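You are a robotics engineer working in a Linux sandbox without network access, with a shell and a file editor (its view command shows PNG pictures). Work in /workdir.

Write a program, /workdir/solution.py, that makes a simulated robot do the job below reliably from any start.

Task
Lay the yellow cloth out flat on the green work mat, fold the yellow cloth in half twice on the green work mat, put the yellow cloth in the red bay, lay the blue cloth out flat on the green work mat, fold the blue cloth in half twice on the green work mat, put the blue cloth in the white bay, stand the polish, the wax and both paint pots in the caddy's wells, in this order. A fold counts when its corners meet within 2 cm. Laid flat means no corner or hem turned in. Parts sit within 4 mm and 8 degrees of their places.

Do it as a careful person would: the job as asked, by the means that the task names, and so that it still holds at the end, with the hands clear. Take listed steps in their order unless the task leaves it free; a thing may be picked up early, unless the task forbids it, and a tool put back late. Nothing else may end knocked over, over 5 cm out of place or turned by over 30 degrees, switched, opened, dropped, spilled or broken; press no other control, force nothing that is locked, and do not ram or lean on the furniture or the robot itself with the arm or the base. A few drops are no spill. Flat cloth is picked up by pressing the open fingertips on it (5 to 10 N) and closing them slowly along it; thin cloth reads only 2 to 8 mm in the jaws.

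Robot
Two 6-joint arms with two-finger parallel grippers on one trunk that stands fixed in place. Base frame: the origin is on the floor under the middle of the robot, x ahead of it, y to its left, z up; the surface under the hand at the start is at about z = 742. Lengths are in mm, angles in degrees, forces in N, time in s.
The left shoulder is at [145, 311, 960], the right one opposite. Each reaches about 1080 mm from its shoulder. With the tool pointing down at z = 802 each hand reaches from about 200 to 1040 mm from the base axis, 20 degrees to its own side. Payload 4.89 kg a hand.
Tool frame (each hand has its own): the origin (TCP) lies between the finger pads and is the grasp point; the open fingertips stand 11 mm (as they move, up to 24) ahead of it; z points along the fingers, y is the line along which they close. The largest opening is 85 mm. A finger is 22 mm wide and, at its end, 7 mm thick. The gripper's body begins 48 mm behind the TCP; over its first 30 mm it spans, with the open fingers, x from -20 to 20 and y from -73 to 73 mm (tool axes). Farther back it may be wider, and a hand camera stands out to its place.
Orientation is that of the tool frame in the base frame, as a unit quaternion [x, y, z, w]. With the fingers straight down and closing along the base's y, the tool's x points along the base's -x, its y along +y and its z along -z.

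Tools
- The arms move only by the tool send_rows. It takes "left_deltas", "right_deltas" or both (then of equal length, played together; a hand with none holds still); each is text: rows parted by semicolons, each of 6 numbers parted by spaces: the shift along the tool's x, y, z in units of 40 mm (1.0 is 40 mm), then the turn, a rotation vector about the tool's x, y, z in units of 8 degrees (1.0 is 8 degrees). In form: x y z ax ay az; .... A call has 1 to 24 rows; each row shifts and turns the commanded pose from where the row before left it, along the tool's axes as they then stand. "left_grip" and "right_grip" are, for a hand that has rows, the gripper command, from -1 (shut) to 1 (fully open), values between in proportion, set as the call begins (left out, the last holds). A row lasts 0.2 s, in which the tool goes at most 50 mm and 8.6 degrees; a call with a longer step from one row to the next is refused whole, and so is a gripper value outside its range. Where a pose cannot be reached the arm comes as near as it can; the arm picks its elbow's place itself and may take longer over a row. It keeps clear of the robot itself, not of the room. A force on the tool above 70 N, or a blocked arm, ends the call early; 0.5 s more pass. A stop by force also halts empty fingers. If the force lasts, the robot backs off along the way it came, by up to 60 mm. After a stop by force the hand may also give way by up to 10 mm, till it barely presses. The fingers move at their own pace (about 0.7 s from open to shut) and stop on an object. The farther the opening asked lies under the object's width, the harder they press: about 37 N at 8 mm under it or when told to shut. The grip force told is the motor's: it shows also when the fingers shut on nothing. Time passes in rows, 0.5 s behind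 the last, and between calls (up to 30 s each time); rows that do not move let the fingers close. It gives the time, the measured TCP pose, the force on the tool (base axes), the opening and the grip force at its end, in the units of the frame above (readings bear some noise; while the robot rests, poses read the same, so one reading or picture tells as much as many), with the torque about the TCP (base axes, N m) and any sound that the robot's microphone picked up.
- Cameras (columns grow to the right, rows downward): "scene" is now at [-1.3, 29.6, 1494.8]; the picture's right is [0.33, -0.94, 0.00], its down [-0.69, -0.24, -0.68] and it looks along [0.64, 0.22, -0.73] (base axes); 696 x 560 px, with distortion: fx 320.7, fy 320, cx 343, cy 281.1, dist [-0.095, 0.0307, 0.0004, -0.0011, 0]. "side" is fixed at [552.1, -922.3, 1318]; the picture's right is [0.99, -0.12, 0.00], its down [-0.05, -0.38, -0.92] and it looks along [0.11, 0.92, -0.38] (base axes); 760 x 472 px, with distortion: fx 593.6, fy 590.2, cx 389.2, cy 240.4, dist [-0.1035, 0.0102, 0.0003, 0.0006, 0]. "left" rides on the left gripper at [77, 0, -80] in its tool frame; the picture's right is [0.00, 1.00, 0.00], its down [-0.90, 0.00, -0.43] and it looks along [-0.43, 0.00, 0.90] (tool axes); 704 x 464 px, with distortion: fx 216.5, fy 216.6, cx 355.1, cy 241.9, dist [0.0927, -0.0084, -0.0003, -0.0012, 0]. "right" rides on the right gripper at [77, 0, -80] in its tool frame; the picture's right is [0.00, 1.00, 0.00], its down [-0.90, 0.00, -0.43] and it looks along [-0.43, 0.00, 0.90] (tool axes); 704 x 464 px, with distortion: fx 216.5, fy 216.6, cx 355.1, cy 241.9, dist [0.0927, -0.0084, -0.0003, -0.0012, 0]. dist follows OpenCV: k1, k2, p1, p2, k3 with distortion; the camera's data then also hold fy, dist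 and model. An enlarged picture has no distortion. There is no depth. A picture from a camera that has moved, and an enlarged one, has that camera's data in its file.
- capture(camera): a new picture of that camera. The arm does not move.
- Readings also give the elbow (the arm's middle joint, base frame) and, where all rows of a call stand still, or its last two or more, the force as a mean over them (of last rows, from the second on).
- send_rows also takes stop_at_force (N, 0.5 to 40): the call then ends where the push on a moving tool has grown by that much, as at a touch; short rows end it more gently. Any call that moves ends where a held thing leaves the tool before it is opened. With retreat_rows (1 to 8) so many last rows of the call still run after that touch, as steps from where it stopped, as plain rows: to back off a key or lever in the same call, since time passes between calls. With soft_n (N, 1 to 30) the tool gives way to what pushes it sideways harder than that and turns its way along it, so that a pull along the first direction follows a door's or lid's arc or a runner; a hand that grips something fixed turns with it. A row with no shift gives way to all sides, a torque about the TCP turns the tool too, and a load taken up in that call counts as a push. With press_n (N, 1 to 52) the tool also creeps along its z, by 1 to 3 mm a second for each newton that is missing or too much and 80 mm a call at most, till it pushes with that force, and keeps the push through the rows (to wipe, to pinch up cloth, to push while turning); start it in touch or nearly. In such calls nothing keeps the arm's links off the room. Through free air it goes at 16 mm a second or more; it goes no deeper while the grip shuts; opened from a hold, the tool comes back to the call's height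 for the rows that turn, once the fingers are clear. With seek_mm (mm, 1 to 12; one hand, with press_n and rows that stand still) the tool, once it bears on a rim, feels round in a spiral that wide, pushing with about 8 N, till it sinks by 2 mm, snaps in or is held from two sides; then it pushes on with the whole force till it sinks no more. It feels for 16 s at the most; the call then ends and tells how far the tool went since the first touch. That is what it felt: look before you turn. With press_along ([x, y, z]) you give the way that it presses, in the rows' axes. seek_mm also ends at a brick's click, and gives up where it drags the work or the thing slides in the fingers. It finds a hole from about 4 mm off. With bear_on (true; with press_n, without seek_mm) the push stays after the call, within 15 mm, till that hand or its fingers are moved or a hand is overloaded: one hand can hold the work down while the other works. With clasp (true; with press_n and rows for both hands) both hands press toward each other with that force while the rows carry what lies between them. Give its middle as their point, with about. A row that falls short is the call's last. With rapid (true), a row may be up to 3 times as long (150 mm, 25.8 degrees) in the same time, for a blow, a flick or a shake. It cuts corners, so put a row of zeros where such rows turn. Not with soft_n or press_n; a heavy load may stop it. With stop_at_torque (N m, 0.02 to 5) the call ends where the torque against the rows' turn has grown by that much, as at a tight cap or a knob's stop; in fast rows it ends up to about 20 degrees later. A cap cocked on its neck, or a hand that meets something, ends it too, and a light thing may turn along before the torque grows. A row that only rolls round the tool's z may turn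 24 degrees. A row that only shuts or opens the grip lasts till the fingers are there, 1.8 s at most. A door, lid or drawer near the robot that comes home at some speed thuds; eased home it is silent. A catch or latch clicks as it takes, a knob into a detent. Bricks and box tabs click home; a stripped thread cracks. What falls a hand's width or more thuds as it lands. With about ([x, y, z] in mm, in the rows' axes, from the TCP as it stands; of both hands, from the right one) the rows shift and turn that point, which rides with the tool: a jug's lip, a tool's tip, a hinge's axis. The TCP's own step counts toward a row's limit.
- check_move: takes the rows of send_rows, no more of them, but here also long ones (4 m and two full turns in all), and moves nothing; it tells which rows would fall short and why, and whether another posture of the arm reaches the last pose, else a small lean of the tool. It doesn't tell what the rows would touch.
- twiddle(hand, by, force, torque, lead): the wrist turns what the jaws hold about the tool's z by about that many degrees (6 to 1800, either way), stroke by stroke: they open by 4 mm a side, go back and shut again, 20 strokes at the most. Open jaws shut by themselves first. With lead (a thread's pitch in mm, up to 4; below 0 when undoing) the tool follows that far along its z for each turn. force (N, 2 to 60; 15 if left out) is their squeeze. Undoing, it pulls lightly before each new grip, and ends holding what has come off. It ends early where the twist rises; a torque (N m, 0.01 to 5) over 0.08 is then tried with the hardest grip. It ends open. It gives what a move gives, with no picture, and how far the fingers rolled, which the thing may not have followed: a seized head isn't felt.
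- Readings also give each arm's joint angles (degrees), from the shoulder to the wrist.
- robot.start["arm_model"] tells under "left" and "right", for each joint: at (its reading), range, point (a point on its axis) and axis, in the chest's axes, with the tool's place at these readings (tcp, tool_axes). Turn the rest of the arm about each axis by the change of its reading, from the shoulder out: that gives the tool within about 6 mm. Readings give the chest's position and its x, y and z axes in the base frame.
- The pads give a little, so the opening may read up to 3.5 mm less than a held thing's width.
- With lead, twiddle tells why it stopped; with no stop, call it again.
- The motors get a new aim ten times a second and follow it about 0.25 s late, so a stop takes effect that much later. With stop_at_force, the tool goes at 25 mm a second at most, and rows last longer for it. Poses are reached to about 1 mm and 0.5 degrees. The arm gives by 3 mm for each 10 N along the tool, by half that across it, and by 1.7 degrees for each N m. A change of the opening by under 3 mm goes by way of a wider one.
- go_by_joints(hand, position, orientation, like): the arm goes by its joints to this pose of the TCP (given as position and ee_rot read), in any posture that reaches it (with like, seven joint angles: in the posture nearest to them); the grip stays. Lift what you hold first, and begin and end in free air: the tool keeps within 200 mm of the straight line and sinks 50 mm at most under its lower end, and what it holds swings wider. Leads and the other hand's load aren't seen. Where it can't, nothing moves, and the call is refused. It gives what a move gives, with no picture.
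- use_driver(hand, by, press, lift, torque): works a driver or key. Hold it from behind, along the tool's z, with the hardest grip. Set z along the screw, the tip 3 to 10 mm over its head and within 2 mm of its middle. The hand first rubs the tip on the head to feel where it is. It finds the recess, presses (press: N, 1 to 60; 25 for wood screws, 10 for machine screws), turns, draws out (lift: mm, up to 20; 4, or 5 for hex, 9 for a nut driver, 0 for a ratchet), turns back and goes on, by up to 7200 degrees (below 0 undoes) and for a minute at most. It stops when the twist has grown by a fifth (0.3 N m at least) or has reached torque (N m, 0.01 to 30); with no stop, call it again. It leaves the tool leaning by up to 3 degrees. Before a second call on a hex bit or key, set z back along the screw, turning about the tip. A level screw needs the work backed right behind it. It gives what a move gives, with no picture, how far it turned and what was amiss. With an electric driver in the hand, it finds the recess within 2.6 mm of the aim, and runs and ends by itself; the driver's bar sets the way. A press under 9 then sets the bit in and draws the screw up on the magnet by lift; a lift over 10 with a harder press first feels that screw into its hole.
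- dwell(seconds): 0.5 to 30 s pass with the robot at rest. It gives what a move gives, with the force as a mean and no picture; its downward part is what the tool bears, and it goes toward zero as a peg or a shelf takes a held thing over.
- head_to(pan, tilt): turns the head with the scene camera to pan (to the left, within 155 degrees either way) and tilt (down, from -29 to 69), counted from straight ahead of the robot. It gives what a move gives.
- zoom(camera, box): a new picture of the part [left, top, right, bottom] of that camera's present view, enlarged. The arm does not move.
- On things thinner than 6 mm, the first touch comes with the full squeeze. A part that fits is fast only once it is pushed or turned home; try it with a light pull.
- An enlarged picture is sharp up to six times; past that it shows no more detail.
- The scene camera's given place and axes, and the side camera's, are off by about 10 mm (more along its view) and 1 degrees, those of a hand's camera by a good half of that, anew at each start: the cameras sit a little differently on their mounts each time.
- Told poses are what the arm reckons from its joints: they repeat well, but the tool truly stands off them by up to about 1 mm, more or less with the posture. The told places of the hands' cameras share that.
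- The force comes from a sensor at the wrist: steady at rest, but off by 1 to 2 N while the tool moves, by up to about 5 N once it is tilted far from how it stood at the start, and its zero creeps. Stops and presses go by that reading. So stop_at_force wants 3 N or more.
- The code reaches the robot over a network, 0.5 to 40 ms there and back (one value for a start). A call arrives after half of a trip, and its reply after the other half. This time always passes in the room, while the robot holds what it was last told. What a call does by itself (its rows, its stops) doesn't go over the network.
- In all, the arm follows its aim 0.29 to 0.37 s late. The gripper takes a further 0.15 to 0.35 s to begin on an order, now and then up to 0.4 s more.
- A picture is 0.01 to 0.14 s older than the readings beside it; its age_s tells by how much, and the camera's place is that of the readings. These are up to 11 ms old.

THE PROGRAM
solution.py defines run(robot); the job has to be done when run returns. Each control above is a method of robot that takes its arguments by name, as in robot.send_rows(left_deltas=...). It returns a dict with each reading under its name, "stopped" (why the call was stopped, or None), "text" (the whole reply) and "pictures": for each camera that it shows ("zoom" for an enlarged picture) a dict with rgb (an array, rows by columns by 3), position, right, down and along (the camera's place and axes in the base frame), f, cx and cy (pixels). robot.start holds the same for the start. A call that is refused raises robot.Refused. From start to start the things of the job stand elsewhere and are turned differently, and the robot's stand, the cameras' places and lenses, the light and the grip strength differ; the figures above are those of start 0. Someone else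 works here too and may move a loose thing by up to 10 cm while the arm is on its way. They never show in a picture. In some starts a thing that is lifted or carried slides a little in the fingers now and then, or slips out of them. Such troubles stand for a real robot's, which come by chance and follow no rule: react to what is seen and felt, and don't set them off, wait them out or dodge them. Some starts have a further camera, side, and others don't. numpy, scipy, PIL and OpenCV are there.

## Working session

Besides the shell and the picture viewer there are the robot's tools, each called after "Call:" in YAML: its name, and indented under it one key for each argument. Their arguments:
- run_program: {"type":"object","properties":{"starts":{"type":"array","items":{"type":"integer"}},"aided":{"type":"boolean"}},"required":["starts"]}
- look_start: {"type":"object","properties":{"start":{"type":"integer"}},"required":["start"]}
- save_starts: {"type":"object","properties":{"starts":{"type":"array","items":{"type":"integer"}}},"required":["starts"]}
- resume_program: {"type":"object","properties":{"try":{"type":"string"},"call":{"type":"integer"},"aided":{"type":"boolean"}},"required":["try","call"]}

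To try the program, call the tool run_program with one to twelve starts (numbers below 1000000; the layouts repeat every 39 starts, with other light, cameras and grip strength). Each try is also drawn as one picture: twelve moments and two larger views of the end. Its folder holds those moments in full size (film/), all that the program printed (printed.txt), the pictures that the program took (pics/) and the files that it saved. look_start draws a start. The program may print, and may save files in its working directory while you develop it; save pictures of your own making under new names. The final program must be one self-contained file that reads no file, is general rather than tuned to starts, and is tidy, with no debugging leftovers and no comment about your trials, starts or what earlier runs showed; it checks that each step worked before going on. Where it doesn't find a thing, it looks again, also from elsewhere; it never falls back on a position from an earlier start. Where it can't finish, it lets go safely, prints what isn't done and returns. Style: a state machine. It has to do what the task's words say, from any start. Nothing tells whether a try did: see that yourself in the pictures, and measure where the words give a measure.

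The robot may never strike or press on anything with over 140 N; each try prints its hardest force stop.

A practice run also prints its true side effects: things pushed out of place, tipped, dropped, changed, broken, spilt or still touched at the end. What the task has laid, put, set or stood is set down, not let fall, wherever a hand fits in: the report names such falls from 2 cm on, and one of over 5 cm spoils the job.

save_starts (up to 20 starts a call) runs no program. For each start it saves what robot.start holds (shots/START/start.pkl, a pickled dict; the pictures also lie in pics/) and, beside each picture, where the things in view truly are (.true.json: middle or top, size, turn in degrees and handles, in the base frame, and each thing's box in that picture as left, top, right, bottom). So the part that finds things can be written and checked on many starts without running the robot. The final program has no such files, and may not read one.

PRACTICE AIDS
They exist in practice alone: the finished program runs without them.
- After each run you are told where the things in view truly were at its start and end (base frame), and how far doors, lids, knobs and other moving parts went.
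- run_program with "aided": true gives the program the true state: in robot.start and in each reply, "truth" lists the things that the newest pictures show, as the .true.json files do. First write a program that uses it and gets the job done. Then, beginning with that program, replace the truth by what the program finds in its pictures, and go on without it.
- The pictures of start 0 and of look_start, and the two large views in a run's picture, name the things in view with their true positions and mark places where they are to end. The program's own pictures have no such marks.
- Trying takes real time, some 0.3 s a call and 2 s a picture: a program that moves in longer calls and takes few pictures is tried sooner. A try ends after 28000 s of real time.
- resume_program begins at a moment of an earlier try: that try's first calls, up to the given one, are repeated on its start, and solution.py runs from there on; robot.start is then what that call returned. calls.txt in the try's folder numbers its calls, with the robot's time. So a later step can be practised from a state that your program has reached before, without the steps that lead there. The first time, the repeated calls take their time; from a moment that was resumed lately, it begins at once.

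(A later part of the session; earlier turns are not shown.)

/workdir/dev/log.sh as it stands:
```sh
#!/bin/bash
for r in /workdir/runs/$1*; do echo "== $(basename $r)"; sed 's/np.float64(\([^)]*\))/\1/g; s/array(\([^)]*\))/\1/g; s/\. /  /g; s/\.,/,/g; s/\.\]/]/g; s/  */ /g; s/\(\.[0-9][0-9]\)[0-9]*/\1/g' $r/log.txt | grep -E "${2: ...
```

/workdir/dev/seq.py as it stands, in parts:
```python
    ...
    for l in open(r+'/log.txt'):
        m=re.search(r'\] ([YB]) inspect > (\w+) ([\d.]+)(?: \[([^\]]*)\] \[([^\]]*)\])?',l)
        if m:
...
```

```bash
cd /workdir; dev/log.sh 080 'inspect|SETBACK|strip|check_|END' 130 | sed 's/ inspect > / /' | awk '/^==/{print; next} {print}' > /tmp/l.txt; wc /tmp/l.txt; for s in 14 15 16 21; do dev/log.sh 080_start$s 'inspect|SETBACK|strip|check_|END' 150 | sed 's/ inspect > / /'; done
```

```text
  393  6350 25741 /tmp/l.txt
== 080_start14
[39 57s] SETBACK clear_mat the fingers missed the paint pot ([601, 457, 20, -0, -0, 0], 15.2) ([ 400, -400, 200, 60, -0, 0], 85.2)
[43 62s] SETBACK clear_mat the paint pot is no longer where it was ([601, 457, 120, -0, -0, -0], 85.2) ([ 400, -400, 200, 60, -0, 0], 85.2)
[79 117s] Y trail 0.23 T 0.23 
[93 150s] Y spread 0.37 T 0.36 
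[113 199s] Y smooth 0.87 [235 253 201 243] [ 1 2 2 14] u27.2 T 0.84 [11 2 2 52]
[125 222s] Y stretch 0.91 [256 252 198 251] [ 5 2 2 11] u25.6 T 0.87 [ 8 2 3 47]
[136 243s] Y stretch 0.86 [252 252 195 240] [3 6 0 2] u20.0 T 0.82 [ 7 6 3 34]
[145 260s] Y stretch 0.96 [258 255 210 256] [2 3 2 0] u18.0 T 0.92 [ 1 3 2 26]
[157 282s] Y spread 0.93 [255 253 217 245] [2 6 0 0] u8.4 T 0.88 [ 6 5 1 27]
[172 321s] Y smooth 0.96 [216 246 248 256] [1 0 2 8] u3.8 T 0.92 [ 3 11 8 12]
[184 344s] Y fold_once 1.01 [252 249 253 256] [2 2 2 8] u3.1 T 0.96 [ 3 1 7 13]
[206 387s] strip [122 62 126 313 -4 313] [251 130] [ 5 11 0] T [21 26] [100 68 13 93 301 1 118 306 4 119 60 17]
[218 415s] Y check_square > trail 0.28 [132 140 131 126] [2 4 2 8] u3.2 T 0.28 44
[233 454s] Y spread 0.42 T 0.41 
[252 498s] Y spread 0.71 T 0.67 
[261 523s] SETBACK spread the yellow cloth is not in the fingers ([654, 480, 280, -90, 0, -0], 2.5) ([654, 272, 280, 90, 10, -12], 0.9)
[268 538s] Y stretch 0.91 [242 248 226 252] [7 5 6 0] u4.5 T 0.87 [12 11 6 12]
[278 556s] Y stretch 0.99 [244 254 251 256] [8 4 3 3] u3.1 T 0.95 [13 7 3 4]
[287 573s] Y to_brink 0.99 [244 254 253 257] [9 3 3 3] u3.1 T 0.95 [14 7 3 4]
[301 605s] Y to_home 0.88 [231 211 256 222] [8 1 6 8] u8.7 T 0.84 [ 7 19 8 14]
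[312 628s] Y stretch 0.90 [208 223 244 253] [ 6 0 5 10] u8.7 T 0.85 [ 5 42 8 17]
[323 650s] Y to_brink 1.01 [253 252 254 255] [ 5 3 2 12] u3.0 T 0.96 [ 4 2 4 17]
[335 676s] Y turn_out 0.98 [224 255 257 253] [ 4 2 1 11] u6.9 T 0.93 [ 2 2 3 16]
[348 702s] Y to_home 0.95 [252 254 245 240] [6 3 3 8] u3.0 T 0.9 [ 2 1 4 14]
[359 725s] Y spread 0.95 [252 251 240 246] [5 3 2 7] u3.7 T 0.89 [ 3 2 4 12]
[376 767s] Y smooth 0.96 [214 254 244 250] [5 0 4 6] u3.6 T 0.92 [ 3 9 4 11]
[388 790s] Y to_brink 1.00 [251 254 254 254] [ 3 3 5 10] u3.0 T 0.96 [ 3 3 5 15]
[400 815s] Y to_home 0.97 [223 259 248 253] [ 0 3 4 11] u7.3 T 0.92 [ 3 2 5 16]
[413 841s] Y to_brink 1.00 [245 258 247 249] [3 4 5 9] u3.3 T 0.94 [ 4 3 4 15]
[426 868s] Y to_home 0.95 [216 259 250 252] [ 0 3 3 12] u8.9 T 0.91 [ 4 2 5 18]
[440 896s] Y to_brink 1.00 [246 259 246 249] [3 4 4 9] u3.2 T 0.95 [ 4 3 5 16]
[453 923s] Y to_home 0.91 [196 258 250 247] [ 0 2 4 14] u9.5 T 0.87 [13 2 5 19]
[464 947s] Y to_brink 0.99 [247 259 243 248] [3 3 4 9] u3.2 T 0.95 [ 4 3 5 14]
[476 972s] Y spread 0.92 [198 259 250 250] [ 0 2 4 15] u10.5 T 0.87 [11 1 5 20]
[492 1014s] Y smooth 0.91 [223 254 229 252] [3 0 0 9] u3.0 T 0.87 [ 3 2 1 15]
[504 1037s] Y to_brink 1.02 [252 256 252 251] [1 3 1 9] u2.9 T 0.97 [ 4 2 1 14]
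[516 1063s] Y to_home 0.95 [214 259 251 254] [ 0 2 2 12] u9.6 T 0.91 [ 5 0 3 17]
[529 1089s] Y to_brink 1.01 [248 259 246 250] [3 3 2 9] u3.2 T 0.96 [ 4 2 3 14]
== 080_start15
[59 89s] Y trail 0.31 T 0.31 
[77 136s] Y spread 0.50 T 0.48 
[93 168s] SETBACK spread the fingers missed the cloth ([554, 353, 2, -44, 0, -0], 2.6) ([569, 103, 25, 134, 0, -0], 29.4)
[99 179s] Y spread 0.52 T 0.51 
[123 238s] Y spread 0.51 T 0.5 
[140 279s] Y spread 0.69 T 0.66 
[161 328s] Y spread 0.69 T 0.65 
[179 370s] Y spread 0.73 T 0.7 
[196 413s] Y smooth 0.91 [215 258 233 247] [1 5 3 2] u4.2 T 0.83 [ 4 14 8 11]
[206 433s] Y stretch 0.99 [246 254 243 250] [1 7 7 7] u3.4 T 0.93 [ 3 13 7 13]
[217 453s] Y to_brink 1.01 [250 258 243 256] [2 9 6 9] u3.6 T 0.95 [ 3 14 6 15]
[228 477s] Y to_home 0.95 [245 255 211 254] [2 9 4 6] u7.6 T 0.89 [ 3 15 37 13]
[238 499s] Y stretch 0.92 [251 265 223 251] [ 0 18 13 7] u4.3 T 0.86 [ 3 23 36 14]
[248 518s] Y stretch 0.93 [250 259 225 252] [ 2 14 5 8] u4.5 T 0.86 [ 1 21 34 14]
[258 536s] Y spread 0.91 [250 256 226 249] [ 2 14 4 9] u4.1 T 0.85 [ 2 20 28 15]
[272 574s] Y smooth 0.97 [241 257 244 257] [ 1 8 3 25] u7.8 T 0.91 [ 4 13 12 25]
[282 594s] Y to_brink 1.01 [248 254 248 254] [ 1 10 1 11] u6.6 T 0.95 [ 3 16 3 12]
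[293 618s] Y turn_out 1.00 [237 256 251 255] [ 1 8 3 11] u5.4 T 0.94 [ 2 13 8 12]
[309 649s] Y spread 0.72 T 0.68 
[328 695s] Y smooth 0.96 [248 251 250 242] [ 6 9 14 0] u5.6 T 0.91 [ 8 11 20 1]
[339 717s] Y to_brink 1.00 [251 250 256 243] [ 8 6 12 1] u5.5 T 0.95 [12 4 15 3]
[350 740s] Y spread 0.78 T 0.76 
[370 789s] Y spread 0.92 [248 253 222 251] [ 6 9 45 0] u11.1 T 0.87 [11 7 60 9]
[384 826s] Y spread 0.50 T 0.48 
[401 869s] Y spread 0.42 T 0.41 
[418 910s] Y spread 0.48 T 0.47 
[435 952s] Y spread 0.75 T 0.71 
[451 995s] Y smooth 0.90 [234 256 199 263] [ 1 17 0 7] u11.9 T 0.83 [ 5 30 1 44]
[461 1015s] Y stretch 0.96 [240 254 250 255] [ 3 24 2 31] u7.1 T 0.9 [ 4 52 3 50]
[471 1034s] Y spread 0.95 [240 255 249 257] [ 5 26 1 34] u6.6 T 0.89 [ 5 55 3 54]
[486 1074s] Y smooth 0.93 [228 249 248 264] [ 1 19 5 33] u8.2 T 0.87 [ 9 46 5 51]
[496 1094s] Y spread 0.94 [229 255 246 256] [ 2 23 5 34] u8.3 T 0.88 [ 3 48 5 52]
== 080_start16
[60 89s] Y trail 0.20 T 0.21 
[73 121s] Y spread 0.38 T 0.37 
[89 164s] Y spread 0.52 T 0.49 
[108 209s] Y spread 0.78 T 0.75 
[132 269s] Y smooth 0.88 [228 261 225 230] [2 2 0 1] u5.1 T 0.84 [ 1 8 12 2]
[142 289s] Y stretch 0.99 [259 258 254 231] [4 5 5 2] u3.4 T 0.94 [2 5 5 1]
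[152 307s] Y stretch 1.01 [258 260 256 234] [3 5 5 1] u3.4 T 0.96 [2 4 4 2]
[163 327s] Y stretch 1.01 [258 260 256 234] [3 5 4 1] u3.4 T 0.96 [2 4 3 2]
[174 346s] Y spread 1.01 [259 260 257 235] [3 5 5 1] u3.4 T 0.96 [3 5 3 1]
[195 399s] Y smooth 0.94 [245 261 217 236] [ 0 6 16 0] u5.0 T 0.89 [ 7 5 43 3]
[206 420s] Y stretch 0.99 [253 261 228 246] [0 5 1 2] u3.4 T 0.94 [ 4 4 27 3]
[218 442s] Y stretch 0.97 [254 254 229 250] [2 3 4 2] u3.2 T 0.92 [ 3 3 28 1]
[229 461s] Y stretch 0.99 [257 257 230 251] [2 4 4 2] u3.2 T 0.95 [ 3 3 29 2]
[240 481s] Y spread 0.99 [256 256 234 251] [3 3 7 2] u3.2 T 0.93 [ 3 2 32 0]
[256 523s] Y smooth 0.99 [250 239 242 256] [4 9 2 0] u3.3 T 0.93 [ 2 29 1 3]
[265 541s] Y to_brink 1.00 [253 242 249 257] [ 4 13 1 1] u3.1 T 0.96 [ 2 33 1 1]
[275 566s] Y spread 0.89 [261 254 279 213] [ 5 6 27 26] u8.3 T 0.85 [ 4 4 52 25]
[291 600s] SETBACK spread the fingers missed the cloth ([395, 217, 26, -18, -0, 0], 29.5) ([614, 170, 1, 171, -0, -0], 2.0)
[297 611s] Y to_home 0.89 [261 235 260 214] [ 5 4 19 12] u6.7 T 0.85 [ 3 6 45 10]
[306 631s] Y spread 0.91 [258 252 264 222] [ 4 2 23 19] u7.9 T 0.88 [ 2 1 47 18]
[321 671s] Y smooth 0.99 [246 245 242 257] [ 4 14 2 2] u3.9 T 0.92 [ 3 37 1 4]
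[331 690s] Y to_brink 1.01 [252 248 249 257] [ 3 17 1 2] u3.3 T 0.96 [ 1 39 1 3]
[342 717s] Y spread 0.89 [262 249 268 213] [ 6 5 26 17] u8.8 T 0.85 [ 4 4 51 15]
[359 760s] Y smooth 0.98 [245 245 241 256] [ 3 15 2 2] u4.3 T 0.92 [ 2 37 2 5]
[371 783s] Y to_brink 1.00 [252 248 248 257] [ 3 17 2 1] u3.2 T 0.95 [ 1 40 1 3]
[383 811s] Y spread 0.89 [261 252 266 214] [ 6 6 24 16] u8.5 T 0.86 [ 6 5 49 15]
[397 841s] SETBACK spread the fingers missed the cloth ([397, 221, 25, -16, -0, -0], 30.4) ([616, 171, 1, 173, -0, 0], 2.0)
[403 852s] Y to_home 0.91 [252 240 245 218] [ 5 4 15 3] u3.8 T 0.87 [ 7 4 40 1]
[410 869s] Y stretch 0.94 [254 250 244 237] [ 7 3 23 4] u3.9 T 0.9 [ 7 1 47 3]
[418 884s] Y to_brink 0.98 [257 253 258 238] [ 0 4 28 4] u3.4 T 0.93 [ 2 3 53 2]
[427 905s] Y turn_out 0.98 [255 252 246 238] [ 0 3 22 2] u2.8 T 0.94 [ 1 1 45 0]
[436 925s] Y spread 0.82 T 0.79 
[450 956s] SETBACK spread the fingers missed the cloth ([ 637, 271, 24, -149, 0, -0], 29.5) ([483, 133, 1, 37, 0, 0], 2.0)
[456 969s] Y spread 0.85 T 0.81 
[471 1009s] Y smooth 0.88 [225 245 231 249] [ 0 4 0 21] u3.5 T 0.84 [ 2 6 11 40]
[482 1030s] Y to_brink 0.98 [247 253 250 257] [ 1 6 0 30] u3.1 T 0.93 [ 1 5 5 54]
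[492 1052s] Y spread 0.90 [201 255 256 272] [ 8 5 0 37] u6.9 T 0.87 [ 8 4 1 61]
== 080_start21
[61 93s] Y trail 0.29 T 0.3 
[74 129s] Y spread 0.52 T 0.5 
[98 183s] Y spread 0.43 T 0.41 
[118 222s] SETBACK spread the fingers missed the cloth ([800, 422, 0, -97, -0, 0], 2.5) ([680, 263, 24, 21, 4, 0], 29.7)
[124 233s] Y spread 0.42 T 0.41 
[142 276s] Y spread 0.45 T 0.45 
[161 321s] Y spread 0.79 T 0.76 
[186 376s] Y smooth 0.81 T 0.77 
[197 397s] Y stretch 0.90 [227 256 234 249] [ 1 6 4 10] u3.2 T 0.86 [ 4 6 8 35]
[208 418s] Y stretch 0.90 [228 257 226 253] [0 2 2 9] u3.0 T 0.87 [ 5 3 3 32]
[219 438s] Y stretch 0.89 [231 255 227 252] [1 0 4 8] u3.7 T 0.85 [ 4 2 5 31]
[229 457s] Y spread 0.91 [231 256 233 253] [ 0 2 2 10] u3.1 T 0.88 [17 3 2 34]
[244 492s] Y spread 0.72 T 0.7 
[261 533s] Y spread 0.73 T 0.68 
[280 577s] Y spread 0.71 T 0.69 
[297 619s] Y spread 0.73 T 0.68 
[314 660s] Y spread 0.71 T 0.68 
[332 702s] Y spread 0.73 T 0.68 
[350 746s] Y spread 0.72 T 0.7 
[367 787s] Y spread 0.73 T 0.68 
[385 830s] Y spread 0.71 T 0.68 
[401 870s] Y spread 0.73 T 0.69 
[418 911s] Y spread 0.72 T 0.71 
[437 955s] Y spread 0.73 T 0.69 
[455 998s] Y spread 0.71 T 0.7 
[473 1041s] Y spread 0.73 T 0.68 
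[491 1084s] Y spread 0.72 T 0.68 
```

```bash
cd /workdir && for s in 26 27 33 37 4 9 11 35; do dev/log.sh 080_start$s 'inspect|SETBACK|strip|check_|END' 120 | sed 's/ inspect > / /; s/^\[\([0-9]*\) [0-9]*s\]/\1/; s/ u[0-9.]* T/ T/' ; done
```

```text
== 080_start26
62 Y trail 0.26 T 0.27 
76 Y spread 0.39 T 0.38 
93 Y spread 0.51 T 0.49 
102 SETBACK spread stopped in row 4 (right hand): the held thing left the tool; the commanded pose is now the ([5
110 Y spread 0.51 T 0.49 
128 Y smooth 0.83 T 0.77 
140 Y stretch 0.93 [231 246 257 243] [11 11 3 5] T 0.89 [23 21 3 6]
150 Y stretch 0.95 [239 244 248 252] [12 11 3 3] T 0.9 [17 21 3 2]
162 Y to_brink 0.99 [245 251 253 252] [ 9 12 2 2] T 0.95 [13 21 1 2]
175 Y spread 0.80 T 0.76 
200 Y spread 0.52 T 0.49 
218 SETBACK spread the fingers missed the cloth ([544, 382, 1, -45, 0, 0], 2.4) ([677, 243, 27, 129, -0, -0], 30.
224 Y spread 0.52 T 0.5 
242 Y smooth 0.88 [222 247 220 258] [8 7 7 0] T 0.84 [22 10 15 5]
252 Y to_brink 1.00 [250 251 252 255] [ 6 3 11 1] T 0.95 [ 6 6 17 0]
262 Y to_home 0.94 [225 255 246 239] [ 9 3 11 0] T 0.9 [11 6 17 3]
272 Y stretch 0.92 [245 200 259 260] [ 6 0 11 3] T 0.87 [ 7 4 22 2]
282 Y to_brink 1.01 [253 235 254 259] [ 3 2 10 2] T 0.95 [ 3 6 17 0]
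292 Y turn_out 1.00 [241 252 245 253] [ 2 3 10 0] T 0.95 [ 2 7 16 3]
305 Y to_home 1.02 [256 249 248 257] [3 4 5 0] T 0.97 [3 7 9 2]
316 Y fold_once 1.02 [254 246 252 257] [3 4 4 2] T 0.97 [3 8 9 1]
339 strip [128 67 125 314 -4 314] [247 129] [8 6 1] T [17 20] [120 317 1 123 69 24 118 76 42 120 307 15]
350 SETBACK check_square an arm fell short of its aim ([616, 419, 116, -15, -0, -30], 85.2) ([493, 406, 110, 90, 
351 SETBACK inspect an arm fell short of its aim ([616, 419, 116, -15, -0, -30], 85.2) ([493, 406, 112, 90, 0, -4
352 SETBACK inspect an arm fell short of its aim ([616, 414, 132, -14, -0, -27], 85.2) ([493, 406, 112, 90, 0, -4
354 Y spread 0.27 T 0.26 
367 Y spread 0.28 T 0.27 
383 Y spread 0.61 T 0.58 
404 Y spread 0.59 T 0.55 
424 Y spread 0.75 T 0.72 
443 Y smooth 0.84 T 0.78 
453 Y stretch 0.92 [261 212 250 242] [ 6 15 4 3] T 0.87 [10 52 6 3]
462 Y stretch 0.89 [257 229 240 234] [ 3 29 4 4] T 0.85 [ 6 59 5 3]
472 Y stretch 0.95 [259 228 251 251] [ 5 21 6 1] T 0.92 [ 8 49 6 2]
481 Y spread 0.93 [258 234 247 244] [ 3 28 5 3] T 0.89 [ 6 56 6 2]
496 Y smooth 0.96 [244 259 238 240] [ 0 25 5 2] T 0.91 [ 8 39 5 2]
506 Y to_brink 0.99 [253 258 249 244] [ 0 25 5 2] T 0.94 [ 4 40 6 2]
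517 Y spread 0.87 [249 251 259 215] [ 5 0 26 13] T 0.83 [ 5 5 41 12]
534 SETBACK spread the fingers missed the cloth ([ 610, 575, 26, -120, -0, -0], 30.4) ([593, 383, 5, 94, 16, -0]
== 080_start27
60 Y trail 0.24 T 0.24 
71 SETBACK trail the fingers missed the cloth ([331, 628, 22, 3, 0, -0], 30.2) ([ 430, -224, 200, 50, -0, 0], 85.
75 Y trail 0.25 T 0.25 
88 Y spread 0.33 T 0.31 
105 Y spread 0.79 T 0.75 
124 Y smooth 0.92 [224 259 227 248] [2 1 0 3] T 0.86 [6 3 8 3]
134 Y fold_once 1.02 [251 259 252 248] [2 4 2 3] T 0.96 [3 2 3 2]
158 strip [121 61 118 315 -9 319] [254 127] [3 6 3] T [ 8 15] [110 314 1 116 308 1 118 63 28 113 77 24]
170 Y check_square > put_away 0.27 [131 137 123 123] [2 4 2 1] T 0.26 23
186 Y check_bay > check_bay 0.27 [122 147 125 120] [1 7 6 2] T 0.27 27
197 Y spread 0.31 T 0.29 
215 Y spread 0.65 T 0.6 
232 Y spread 0.84 T 0.8 
241 SETBACK spread stopped in row 1 (left hand): the force on the tool passed its limit at 70 N (the readings ([4
247 Y smooth 0.85 T 0.81 
259 Y stretch 0.97 [254 219 246 248] [3 0 3 2] T 0.92 [ 3 17 4 8]
271 Y stretch 0.97 [251 244 247 255] [2 8 2 4] T 0.93 [ 5 18 4 4]
283 Y fold_once 1.00 [256 247 250 258] [3 7 2 2] T 0.96 [ 1 15 4 3]
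306 strip [124 70 123 314 -7 312] [245 130] [4 8 1] T [ 8 12] [120 65 23 113 312 4 123 305 2 113 61 25]
318 Y check_square > trail 0.27 [132 139 128 124] [2 5 9 1] T 0.26 21
332 Y spread 0.43 T 0.41 
352 Y smooth 0.84 T 0.8 
364 Y stretch 0.96 [252 252 200 257] [4 2 2 8] T 0.91 [ 5 1 3 24]
375 Y stretch 0.90 [242 244 203 255] [1 6 0 7] T 0.85 [ 5 6 3 33]
385 Y stretch 0.96 [253 253 211 263] [5 4 2 3] T 0.91 [ 2 4 4 26]
396 Y spread 0.95 [251 250 215 258] [3 5 1 1] T 0.9 [ 1 5 3 29]
411 Y smooth 0.97 [229 248 241 254] [2 3 0 5] T 0.92 [ 2 10 1 6]
423 Y fold_once 1.01 [252 254 254 255] [3 4 0 5] T 0.97 [1 3 3 6]
447 strip [123 62 122 311 -4 313] [249 127] [6 4 0] T [ 3 14] [117 63 19 110 307 10 122 302 14 119 61 18]
459 Y check_square > put_away 0.26 [131 136 130 119] [1 3 7 2] T 0.26 23
474 Y check_bay > check_bay 0.26 [128 138 127 115] [2 4 7 0] T 0.26 19
476 B trail 0.37 T 0.37 
492 B spread 0.38 T 0.37 
510 B spread 0.62 T 0.6 
531 SETBACK spread the blue cloth is not in the fingers ([398, 427, 280, -90, 3, -0], 2.5) ([398, 127, 281, 90, 
== 080_start33
59 Y trail 0.29 T 0.29 
72 Y spread 0.30 T 0.28 
90 Y spread 0.52 T 0.5 
116 Y spread 0.52 T 0.49 
142 Y smooth 0.94 [227 254 231 249] [6 0 0 4] T 0.89 [ 6 14 7 10]
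153 Y fold_once 1.01 [251 256 245 246] [4 7 0 5] T 0.96 [ 4 15 4 8]
175 strip [ 77 66 67 316 -50 312] [250 117] [6 3 1] T [11 18] [ 74 311 2 68 79 32 77 73 29 58 304 0]
187 Y check_square > put_away 0.27 [131 137 129 131] [ 3 5 11 2] T 0.26 22
202 Y check_bay > check_bay 0.26 [123 134 131 126] [ 3 4 14 1] T 0.26 21
217 Y spread 0.43 T 0.42 
234 Y spread 0.54 T 0.52 
252 Y spread 0.72 T 0.68 
270 Y spread 0.74 T 0.71 
299 Y spread 0.68 T 0.64 
317 Y smooth 0.89 [221 256 222 250] [ 7 0 1 24] T 0.83 [16 9 10 26]
328 Y spread 0.97 [246 253 244 249] [ 6 6 5 35] T 0.91 [14 12 5 41]
351 SETBACK spread the yellow cloth is not in the fingers ([485, 429, 20, -90, -0, -15], 2.4) ([485, 217, 19, 89,
357 Y stretch 0.88 [216 252 233 246] [ 0 5 19 13] T 0.82 [23 4 21 19]
367 Y stretch 0.86 [213 237 255 243] [ 2 2 30 11] T 0.8 [21 3 32 21]
378 Y stretch 0.91 [219 246 259 249] [ 0 4 26 13] T 0.86 [20 3 27 23]
390 Y spread 0.87 [219 254 260 236] [12 2 44 11] T 0.82 [37 1 44 20]
406 Y smooth 0.88 [224 230 232 254] [12 0 16 10] T 0.83 [18 3 17 19]
418 Y to_brink 0.98 [254 247 242 251] [12 3 12 10] T 0.93 [18 3 14 19]
432 Y to_home 0.96 [248 236 258 239] [ 3 14 9 12] T 0.9 [ 5 16 18 17]
443 Y stretch 0.96 [235 248 252 251] [ 3 20 11 12] T 0.91 [ 5 31 20 16]
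455 Y to_brink 0.98 [234 249 256 255] [ 2 15 10 12] T 0.92 [ 3 30 20 17]
469 Y to_brink 0.99 [254 243 240 255] [12 3 9 9] T 0.92 [17 3 11 19]
483 Y to_brink 0.98 [241 238 259 245] [ 2 11 10 11] T 0.91 [ 3 15 19 15]
494 Y to_home 0.95 [228 245 247 252] [ 2 9 11 10] T 0.9 [ 3 15 21 14]
505 Y stretch 0.95 [207 255 257 254] [ 3 19 12 11] T 0.89 [ 2 29 21 17]
516 Y stretch 0.94 [239 251 251 247] [ 2 26 10 14] T 0.89 [ 4 34 20 19]
526 Y to_brink 0.98 [234 253 255 251] [ 2 16 11 11] T 0.92 [ 3 31 20 16]
== 080_start37
59 Y trail 0.29 T 0.28 
74 Y spread 0.42 T 0.39 
99 Y spread 0.61 T 0.59 
117 Y smooth 0.92 [225 259 242 250] [0 7 7 4] T 0.87 [9 8 6 4]
128 Y stretch 1.01 [241 259 250 250] [1 4 3 3] T 0.95 [6 2 3 3]
139 Y fold_once 1.01 [243 260 251 251] [0 2 4 3] T 0.95 [6 2 3 3]
163 strip [ 78 61 76 315 -51 315] [254 128] [7 3 2] T [11 34] [ 76 313 1 72 303 1 43 66 9 74 62 22]
176 Y check_square > trail 0.27 [130 142 130 130] [ 2 5 14 1] T 0.27 26
192 Y spread 0.55 T 0.53 
210 Y spread 0.73 T 0.69 
229 Y smooth 0.89 [223 242 218 263] [0 1 0 0] T 0.83 [9 3 4 4]
239 Y fold_once 1.02 [253 247 255 258] [2 3 0 4] T 0.97 [2 5 3 4]
262 strip [ 75 55 84 314 -46 314] [259 130] [ 2 13 0] T [16 18] [ 71 314 1 74 70 20 75 55 26 80 300 9]
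275 Y check_square > trail 0.28 [128 140 131 127] [ 2 1 4 15] T 0.27 33
289 Y spread 0.51 T 0.48 
312 Y spread 0.57 T 0.55 
328 Y smooth 0.82 T 0.79 
338 Y stretch 0.91 [228 259 227 251] [3 5 5 1] T 0.87 [27 3 6 25]
347 Y stretch 0.92 [231 259 226 256] [3 4 3 2] T 0.88 [28 3 3 26]
358 Y stretch 0.94 [229 260 231 258] [2 2 3 2] T 0.89 [26 1 4 26]
367 Y spread 0.92 [232 259 227 256] [3 5 2 2] T 0.88 [28 4 2 26]
382 Y spread 0.73 T 0.7 
401 Y spread 0.74 T 0.71 
418 Y spread 0.72 T 0.68 
436 Y spread 0.74 T 0.71 
454 Y spread 0.72 T 0.68 
473 Y spread 0.74 T 0.69 
491 Y spread 0.72 T 0.68 
== 080_start4
61 Y trail 0.33 T 0.33 
75 Y spread 0.43 T 0.42 
101 Y spread 0.69 T 0.66 
128 Y smooth 0.89 [222 245 230 255] [0 5 8 0] T 0.85 [ 5 4 17 13]
139 Y to_brink 1.01 [250 247 255 253] [ 2 5 10 2] T 0.97 [ 4 5 18 0]
151 Y turn_out 1.00 [246 255 249 253] [ 2 6 12 2] T 0.95 [ 4 7 16 2]
162 Y to_home 1.02 [250 254 252 258] [3 5 4 3] T 0.98 [6 5 8 1]
172 Y fold_once 1.03 [248 254 256 257] [3 4 4 3] T 0.97 [5 4 9 1]
196 strip [ 78 59 84 315 -47 315] [257 131] [ 2 10 1] T [11 19] [ 73 314 1 75 68 21 77 60 29 75 301 15]
208 Y check_square > trail 0.28 [133 141 135 125] [2 3 7 8] T 0.27 28
223 Y spread 0.56 T 0.53 
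250 Y spread 0.68 T 0.64 
268 Y spread 0.80 T 0.75 
287 Y spread 0.63 T 0.6 
305 Y smooth 0.93 [229 243 240 249] [0 7 0 2] T 0.89 [ 2 13 6 2]
315 Y stretch 1.01 [252 245 254 249] [2 5 0 2] T 0.96 [1 6 6 3]
331 Y fold_once 1.01 [256 246 255 250] [2 4 0 3] T 0.97 [1 4 7 3]
353 strip [ 81 66 80 310 -48 316] [244 128] [5 1 2] T [ 4 13] [ 76 313 3 75 310 1 76 67 13 79 69 26]
365 Y check_square > put_away 0.27 [132 131 127 131] [3 2 5 3] T 0.26 17
380 Y check_bay > check_bay 0.26 [126 128 127 130] [3 2 4 3] T 0.26 17
382 B trail 0.37 T 0.37 
396 B spread 0.36 T 0.35 
412 B spread 0.48 T 0.45 
430 B smooth 0.97 [239 247 241 246] [18 1 3 2] T 0.92 [40 4 3 4]
441 B stretch 1.00 [244 249 248 251] [6 2 3 2] T 0.95 [12 5 2 3]
453 B fold_once 1.02 [245 253 252 255] [6 2 3 2] T 0.97 [12 5 3 3]
476 strip [ 78 62 77 316 -49 311] [253 126] [12 4 2] T [11 29] [ 90 79 24 66 64 28 80 307 2 73 315 1]
488 B check_square > trail 0.27 [134 140 134 115] [ 1 5 20 1] T 0.26 31
502 B spread 0.56 T 0.54 
519 B spread 0.63 T 0.61 
== 080_start9
28 SETBACK clear_mat the fingers missed the paint pot ([754, 195, 19, -0, -0, -0], 15.0) ([ 400, -400, 200, 60, -0
32 SETBACK clear_mat the paint pot is no longer where it was ([754, 196, 120, 0, 0, -0], 85.0) ([ 400, -400, 200, 
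79 Y trail 0.21 T 0.21 
93 Y spread 0.39 T 0.38 
108 SETBACK spread the fingers missed the cloth ([623, 272, 3, -77, 0, -0], 6.3) ([619, 121, 25, 64, -0, -0], 30.
115 Y spread 0.39 T 0.38 
130 Y spread 0.78 T 0.74 
146 Y spread 0.48 T 0.47 
163 Y smooth 0.91 [229 256 225 245] [11 0 0 3] T 0.84 [17 13 5 4]
174 Y to_brink 1.01 [254 254 250 249] [12 12 2 2] T 0.95 [18 12 1 4]
186 Y to_brink 1.00 [252 245 257 248] [ 2 11 13 2] T 0.95 [ 5 19 13 1]
196 Y to_home 0.96 [218 255 255 252] [ 3 10 13 1] T 0.92 [ 5 18 11 2]
206 Y stretch 0.96 [252 233 238 251] [ 3 12 8 0] T 0.91 [ 5 21 20 2]
215 Y to_brink 1.01 [253 253 250 253] [ 2 12 13 2] T 0.96 [ 4 20 13 1]
226 Y turn_out 0.98 [225 257 257 252] [ 3 10 12 2] T 0.94 [ 6 19 10 2]
236 Y to_brink 1.01 [253 251 252 254] [ 4 12 5 1] T 0.96 [ 5 21 5 1]
247 Y turn_out 0.98 [239 253 251 258] [ 1 6 11 7] T 0.94 [ 1 5 16 6]
257 Y to_home 1.03 [254 254 254 259] [3 3 5 4] T 0.98 [3 4 9 3]
267 Y fold_once 1.03 [252 251 256 257] [2 4 5 4] T 0.96 [2 5 9 4]
290 strip [ 79 62 83 312 -48 312] [250 131] [1 7 2] T [ 5 14] [ 76 311 3 75 304 15 78 60 27 78 65 25]
303 Y check_square > trail 0.28 [131 141 137 122] [ 2 2 11 7] T 0.27 24
314 SETBACK trail stopped in row 11 (left hand): the held thing left the tool; the commanded pose is now the ([63
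321 Y trail 0.28 T 0.26 
336 Y spread 0.39 T 0.37 
353 Y spread 0.45 T 0.43 
372 Y smooth 0.88 [219 261 223 249] [ 5 17 0 12] T 0.83 [ 5 15 10 20]
383 Y to_brink 1.00 [249 253 249 246] [ 4 4 5 10] T 0.94 [ 3 4 5 19]
394 Y turn_out 0.97 [236 256 242 249] [5 4 5 9] T 0.93 [ 4 4 5 17]
405 Y to_home 1.01 [251 260 241 248] [3 3 5 5] T 0.96 [ 3 3 5 11]
415 Y stretch 1.00 [247 256 248 248] [3 4 6 5] T 0.95 [ 3 3 5 10]
426 Y fold_once 1.01 [250 257 246 252] [3 3 5 4] T 0.96 [3 2 5 8]
450 strip [ 75 67 76 315 -48 312] [248 125] [0 6 1] T [ 9 27] [ 76 77 28 49 303 1 75 311 1 78 70 33]
463 Y check_square > put_away 0.26 [135 138 120 124] [11 8 7 0] T 0.26 28
478 Y check_bay > check_bay 0.25 [125 133 120 121] [10 3 6 0] T 0.25 12
480 B trail 0.35 T 0.35 
496 B spread 0.49 T 0.48 
514 B spread 0.50 T 0.48 
== 080_start11
60 Y trail 0.31 T 0.32 
74 Y spread 0.36 T 0.35 
92 Y spread 0.44 T 0.43 
111 Y spread 0.76 T 0.73 
128 Y smooth 0.89 [223 259 225 247] [24 1 2 5] T 0.84 [43 4 9 9]
139 Y to_brink 0.99 [246 260 247 244] [20 3 6 5] T 0.94 [35 4 5 9]
152 Y to_home 0.95 [257 246 252 222] [ 1 7 6 21] T 0.91 [ 3 5 9 37]
163 Y to_brink 0.97 [259 244 242 247] [ 1 6 7 26] T 0.92 [ 2 4 10 45]
176 Y turn_out 0.99 [254 243 244 247] [ 3 6 5 20] T 0.94 [ 4 3 9 30]
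190 Y to_home 1.01 [261 250 250 240] [2 7 5 3] T 0.96 [ 4 4 9 11]
201 Y stretch 1.00 [259 245 253 242] [2 6 5 4] T 0.95 [ 3 4 9 11]
213 Y fold_once 1.02 [261 247 254 248] [3 6 4 4] T 0.96 [ 4 4 8 11]
236 strip [ 80 67 78 311 -50 315] [244 129] [3 5 2] T [ 6 18] [ 80 66 26 72 307 18 76 309 1 74 67 25]
248 Y check_square > put_away 0.27 [135 130 128 128] [2 3 4 4] T 0.26 13
264 Y check_bay > check_bay 0.25 [123 125 126 125] [4 2 4 2] T 0.25 8
266 B trail 0.36 T 0.36 
281 B spread 0.59 T 0.57 
302 B spread 0.69 T 0.65 
319 B spread 0.73 T 0.69 
335 B smooth 0.91 [228 256 222 244] [0 5 0 0] T 0.86 [ 4 6 10 4]
347 B fold_once 1.01 [251 257 249 249] [0 3 4 1] T 0.96 [3 3 3 0]
369 strip [ 76 63 79 314 -48 315] [251 127] [5 4 2] T [3 9] [ 81 311 1 72 312 1 74 65 23 73 64 26]
381 B check_square > put_away 0.27 [131 131 123 136] [4 3 3 5] T 0.27 16
397 B check_bay > check_bay 0.26 [127 128 128 128] [1 2 3 5] T 0.26 6
476 END []
== 080_start35
62 Y trail 0.28 T 0.28 
76 Y spread 0.35 T 0.34 
94 Y spread 0.44 T 0.44 
112 Y spread 0.78 T 0.75 
127 Y smooth 0.94 [241 250 227 250] [0 2 3 1] T 0.9 [5 3 4 5]
138 Y fold_once 1.01 [252 251 253 254] [2 1 3 3] T 0.96 [2 2 4 3]
159 strip [ 77 64 82 314 -48 316] [251 129] [2 2 1] T [4 9] [ 80 313 4 73 308 1 77 64 29 76 68 29]
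171 Y check_square > put_away 0.27 [131 135 133 129] [1 2 4 9] T 0.27 18
186 Y check_bay > check_bay 0.26 [124 127 132 128] [1 3 1 7] T 0.26 11
188 B trail 0.30 T 0.3 
205 B spread 0.45 T 0.43 
230 B spread 0.58 T 0.54 
247 B smooth 0.90 [220 250 222 259] [ 0 0 10 0] T 0.87 [ 3 2 19 4]
258 B to_brink 1.03 [255 250 254 259] [ 3 2 10 4] T 0.98 [ 2 4 19 4]
269 B turn_out 1.02 [248 255 244 260] [ 4 2 11 3] T 0.98 [ 4 3 18 2]
279 B to_home 1.02 [253 253 245 262] [4 2 5 3] T 0.98 [ 5 4 10 3]
289 B fold_once 1.02 [249 250 253 259] [3 1 4 3] T 0.97 [ 2 3 11 3]
312 strip [ 77 67 76 320 -51 315] [253 127] [2 5 0] T [ 8 17] [ 79 77 39 68 306 13 72 318 1 77 76 31]
324 B check_square > put_away 0.27 [132 134 135 125] [2 3 3 9] T 0.27 21
340 B check_bay > check_bay 0.27 [123 138 132 119] [2 3 4 4] T 0.27 19
401 END []
```

```bash
cd /workdir && cat dev/story.py; python3 dev/story.py 8 0.55 080_start21:140-300 080_start37:285-420 080_start16:100-245
```

```text
exec(open('/workdir/dev/sol.py').read())
import re
# story.py cols scale run:lo-hi ...
ims=[];lab=[]; cols,scale=int(sys.argv[1]),float(sys.argv[2]); H=int(os.environ.get('HALF',175))
for a in sys.argv[3:]:
    r,rg=a.split(':'); lo,hi=map(int,rg.split('-'))
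    st=pickle.load(open(f'/workdir/runs/{r}/state.pk','rb'))
    P=[(int(l.split()[0]),np.array(re.search(r'-> \[([^\]]*)\]',l)[1].split(),float)) for l in open(f'/workdir/runs/{r}/trace.txt') if "grip': -1" in l]
    L=[(int(f[-13:-9]),f) for f in sorted(glob.glob(f'/workdir/runs/{r}/c*zoom.pkl')) if pickle.load(open(f,'rb'))['tag'].startswith('look')]
    for (c,f),(c2,_) in zip(L,L[1:]+[(9999,0)]):
        if not lo<=c<=hi: continue
        d=load(f); col=d['tag'].split()[1]; t=d['truth'].get(col+' cloth'); v=View(d,st[0])
        rim=cloth_rim(v,col,v.ground(v.size/2),330,Frame(st[3],st[4]))
        if rim is None: continue
        g=grid((rim.max(0)+rim.min(0))/2,H,1/scale); im=v.sample(at_height(g,2))[...,::-1].copy()
        Q=lambda q:(int(round((q[1]-g[0,0,1])*scale)),int(round((q[0]-g[0,0,0])*scale)))
        for i,q in enumerate(t['own_corners'] if t else []):
            q=Q(v.ground(v.pixels(np.array(q,float)),2)); cv2.circle(im,q,2,(255,0,255),-1); cv2.putText(im,str(i),(q[0]+4,q[1]-3),0,.45,(255,0,255),1)
        for n,p in P:
            if c<n<c2 and p[2]<15: cv2.circle(im,Q(p),int(11*scale),(0,0,255),1)
        ims.append(im); lab.append(f"s{r.split('start')[1]} c{c} {t['lies_open'] if t else ''}")
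cv2.imwrite('/tmp/m.png',montage(ims,cols,1,lab)); print(len(ims))
32
```

View /tmp/m.png

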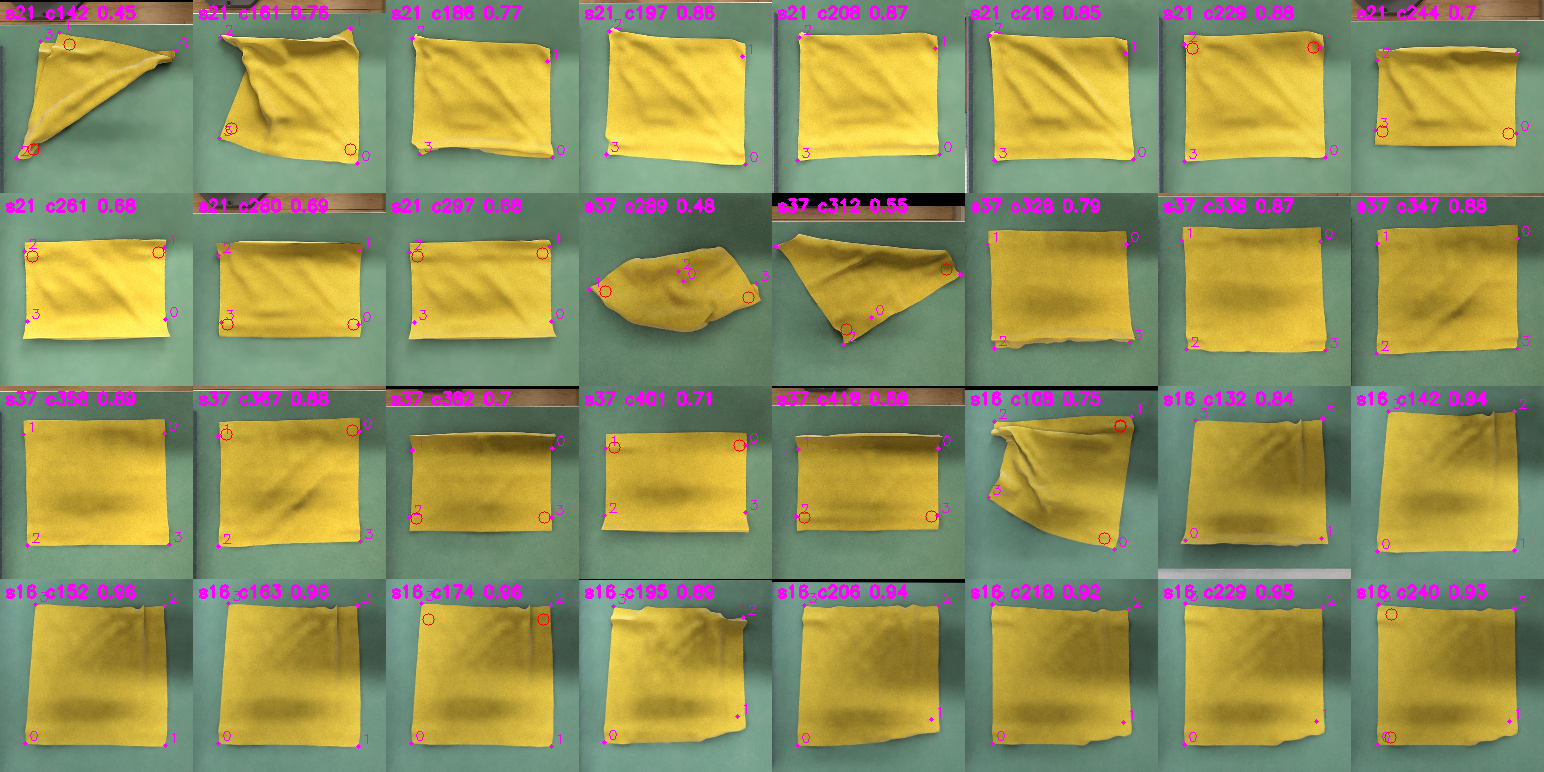

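```bash
cd /workdir && HALF=195 python3 dev/story.py 8 0.5 080_start14:79-190 080_start14:385-415 080_start15:59-240 080_start26:76-176 080_start9:130-200
```

```text
40
```

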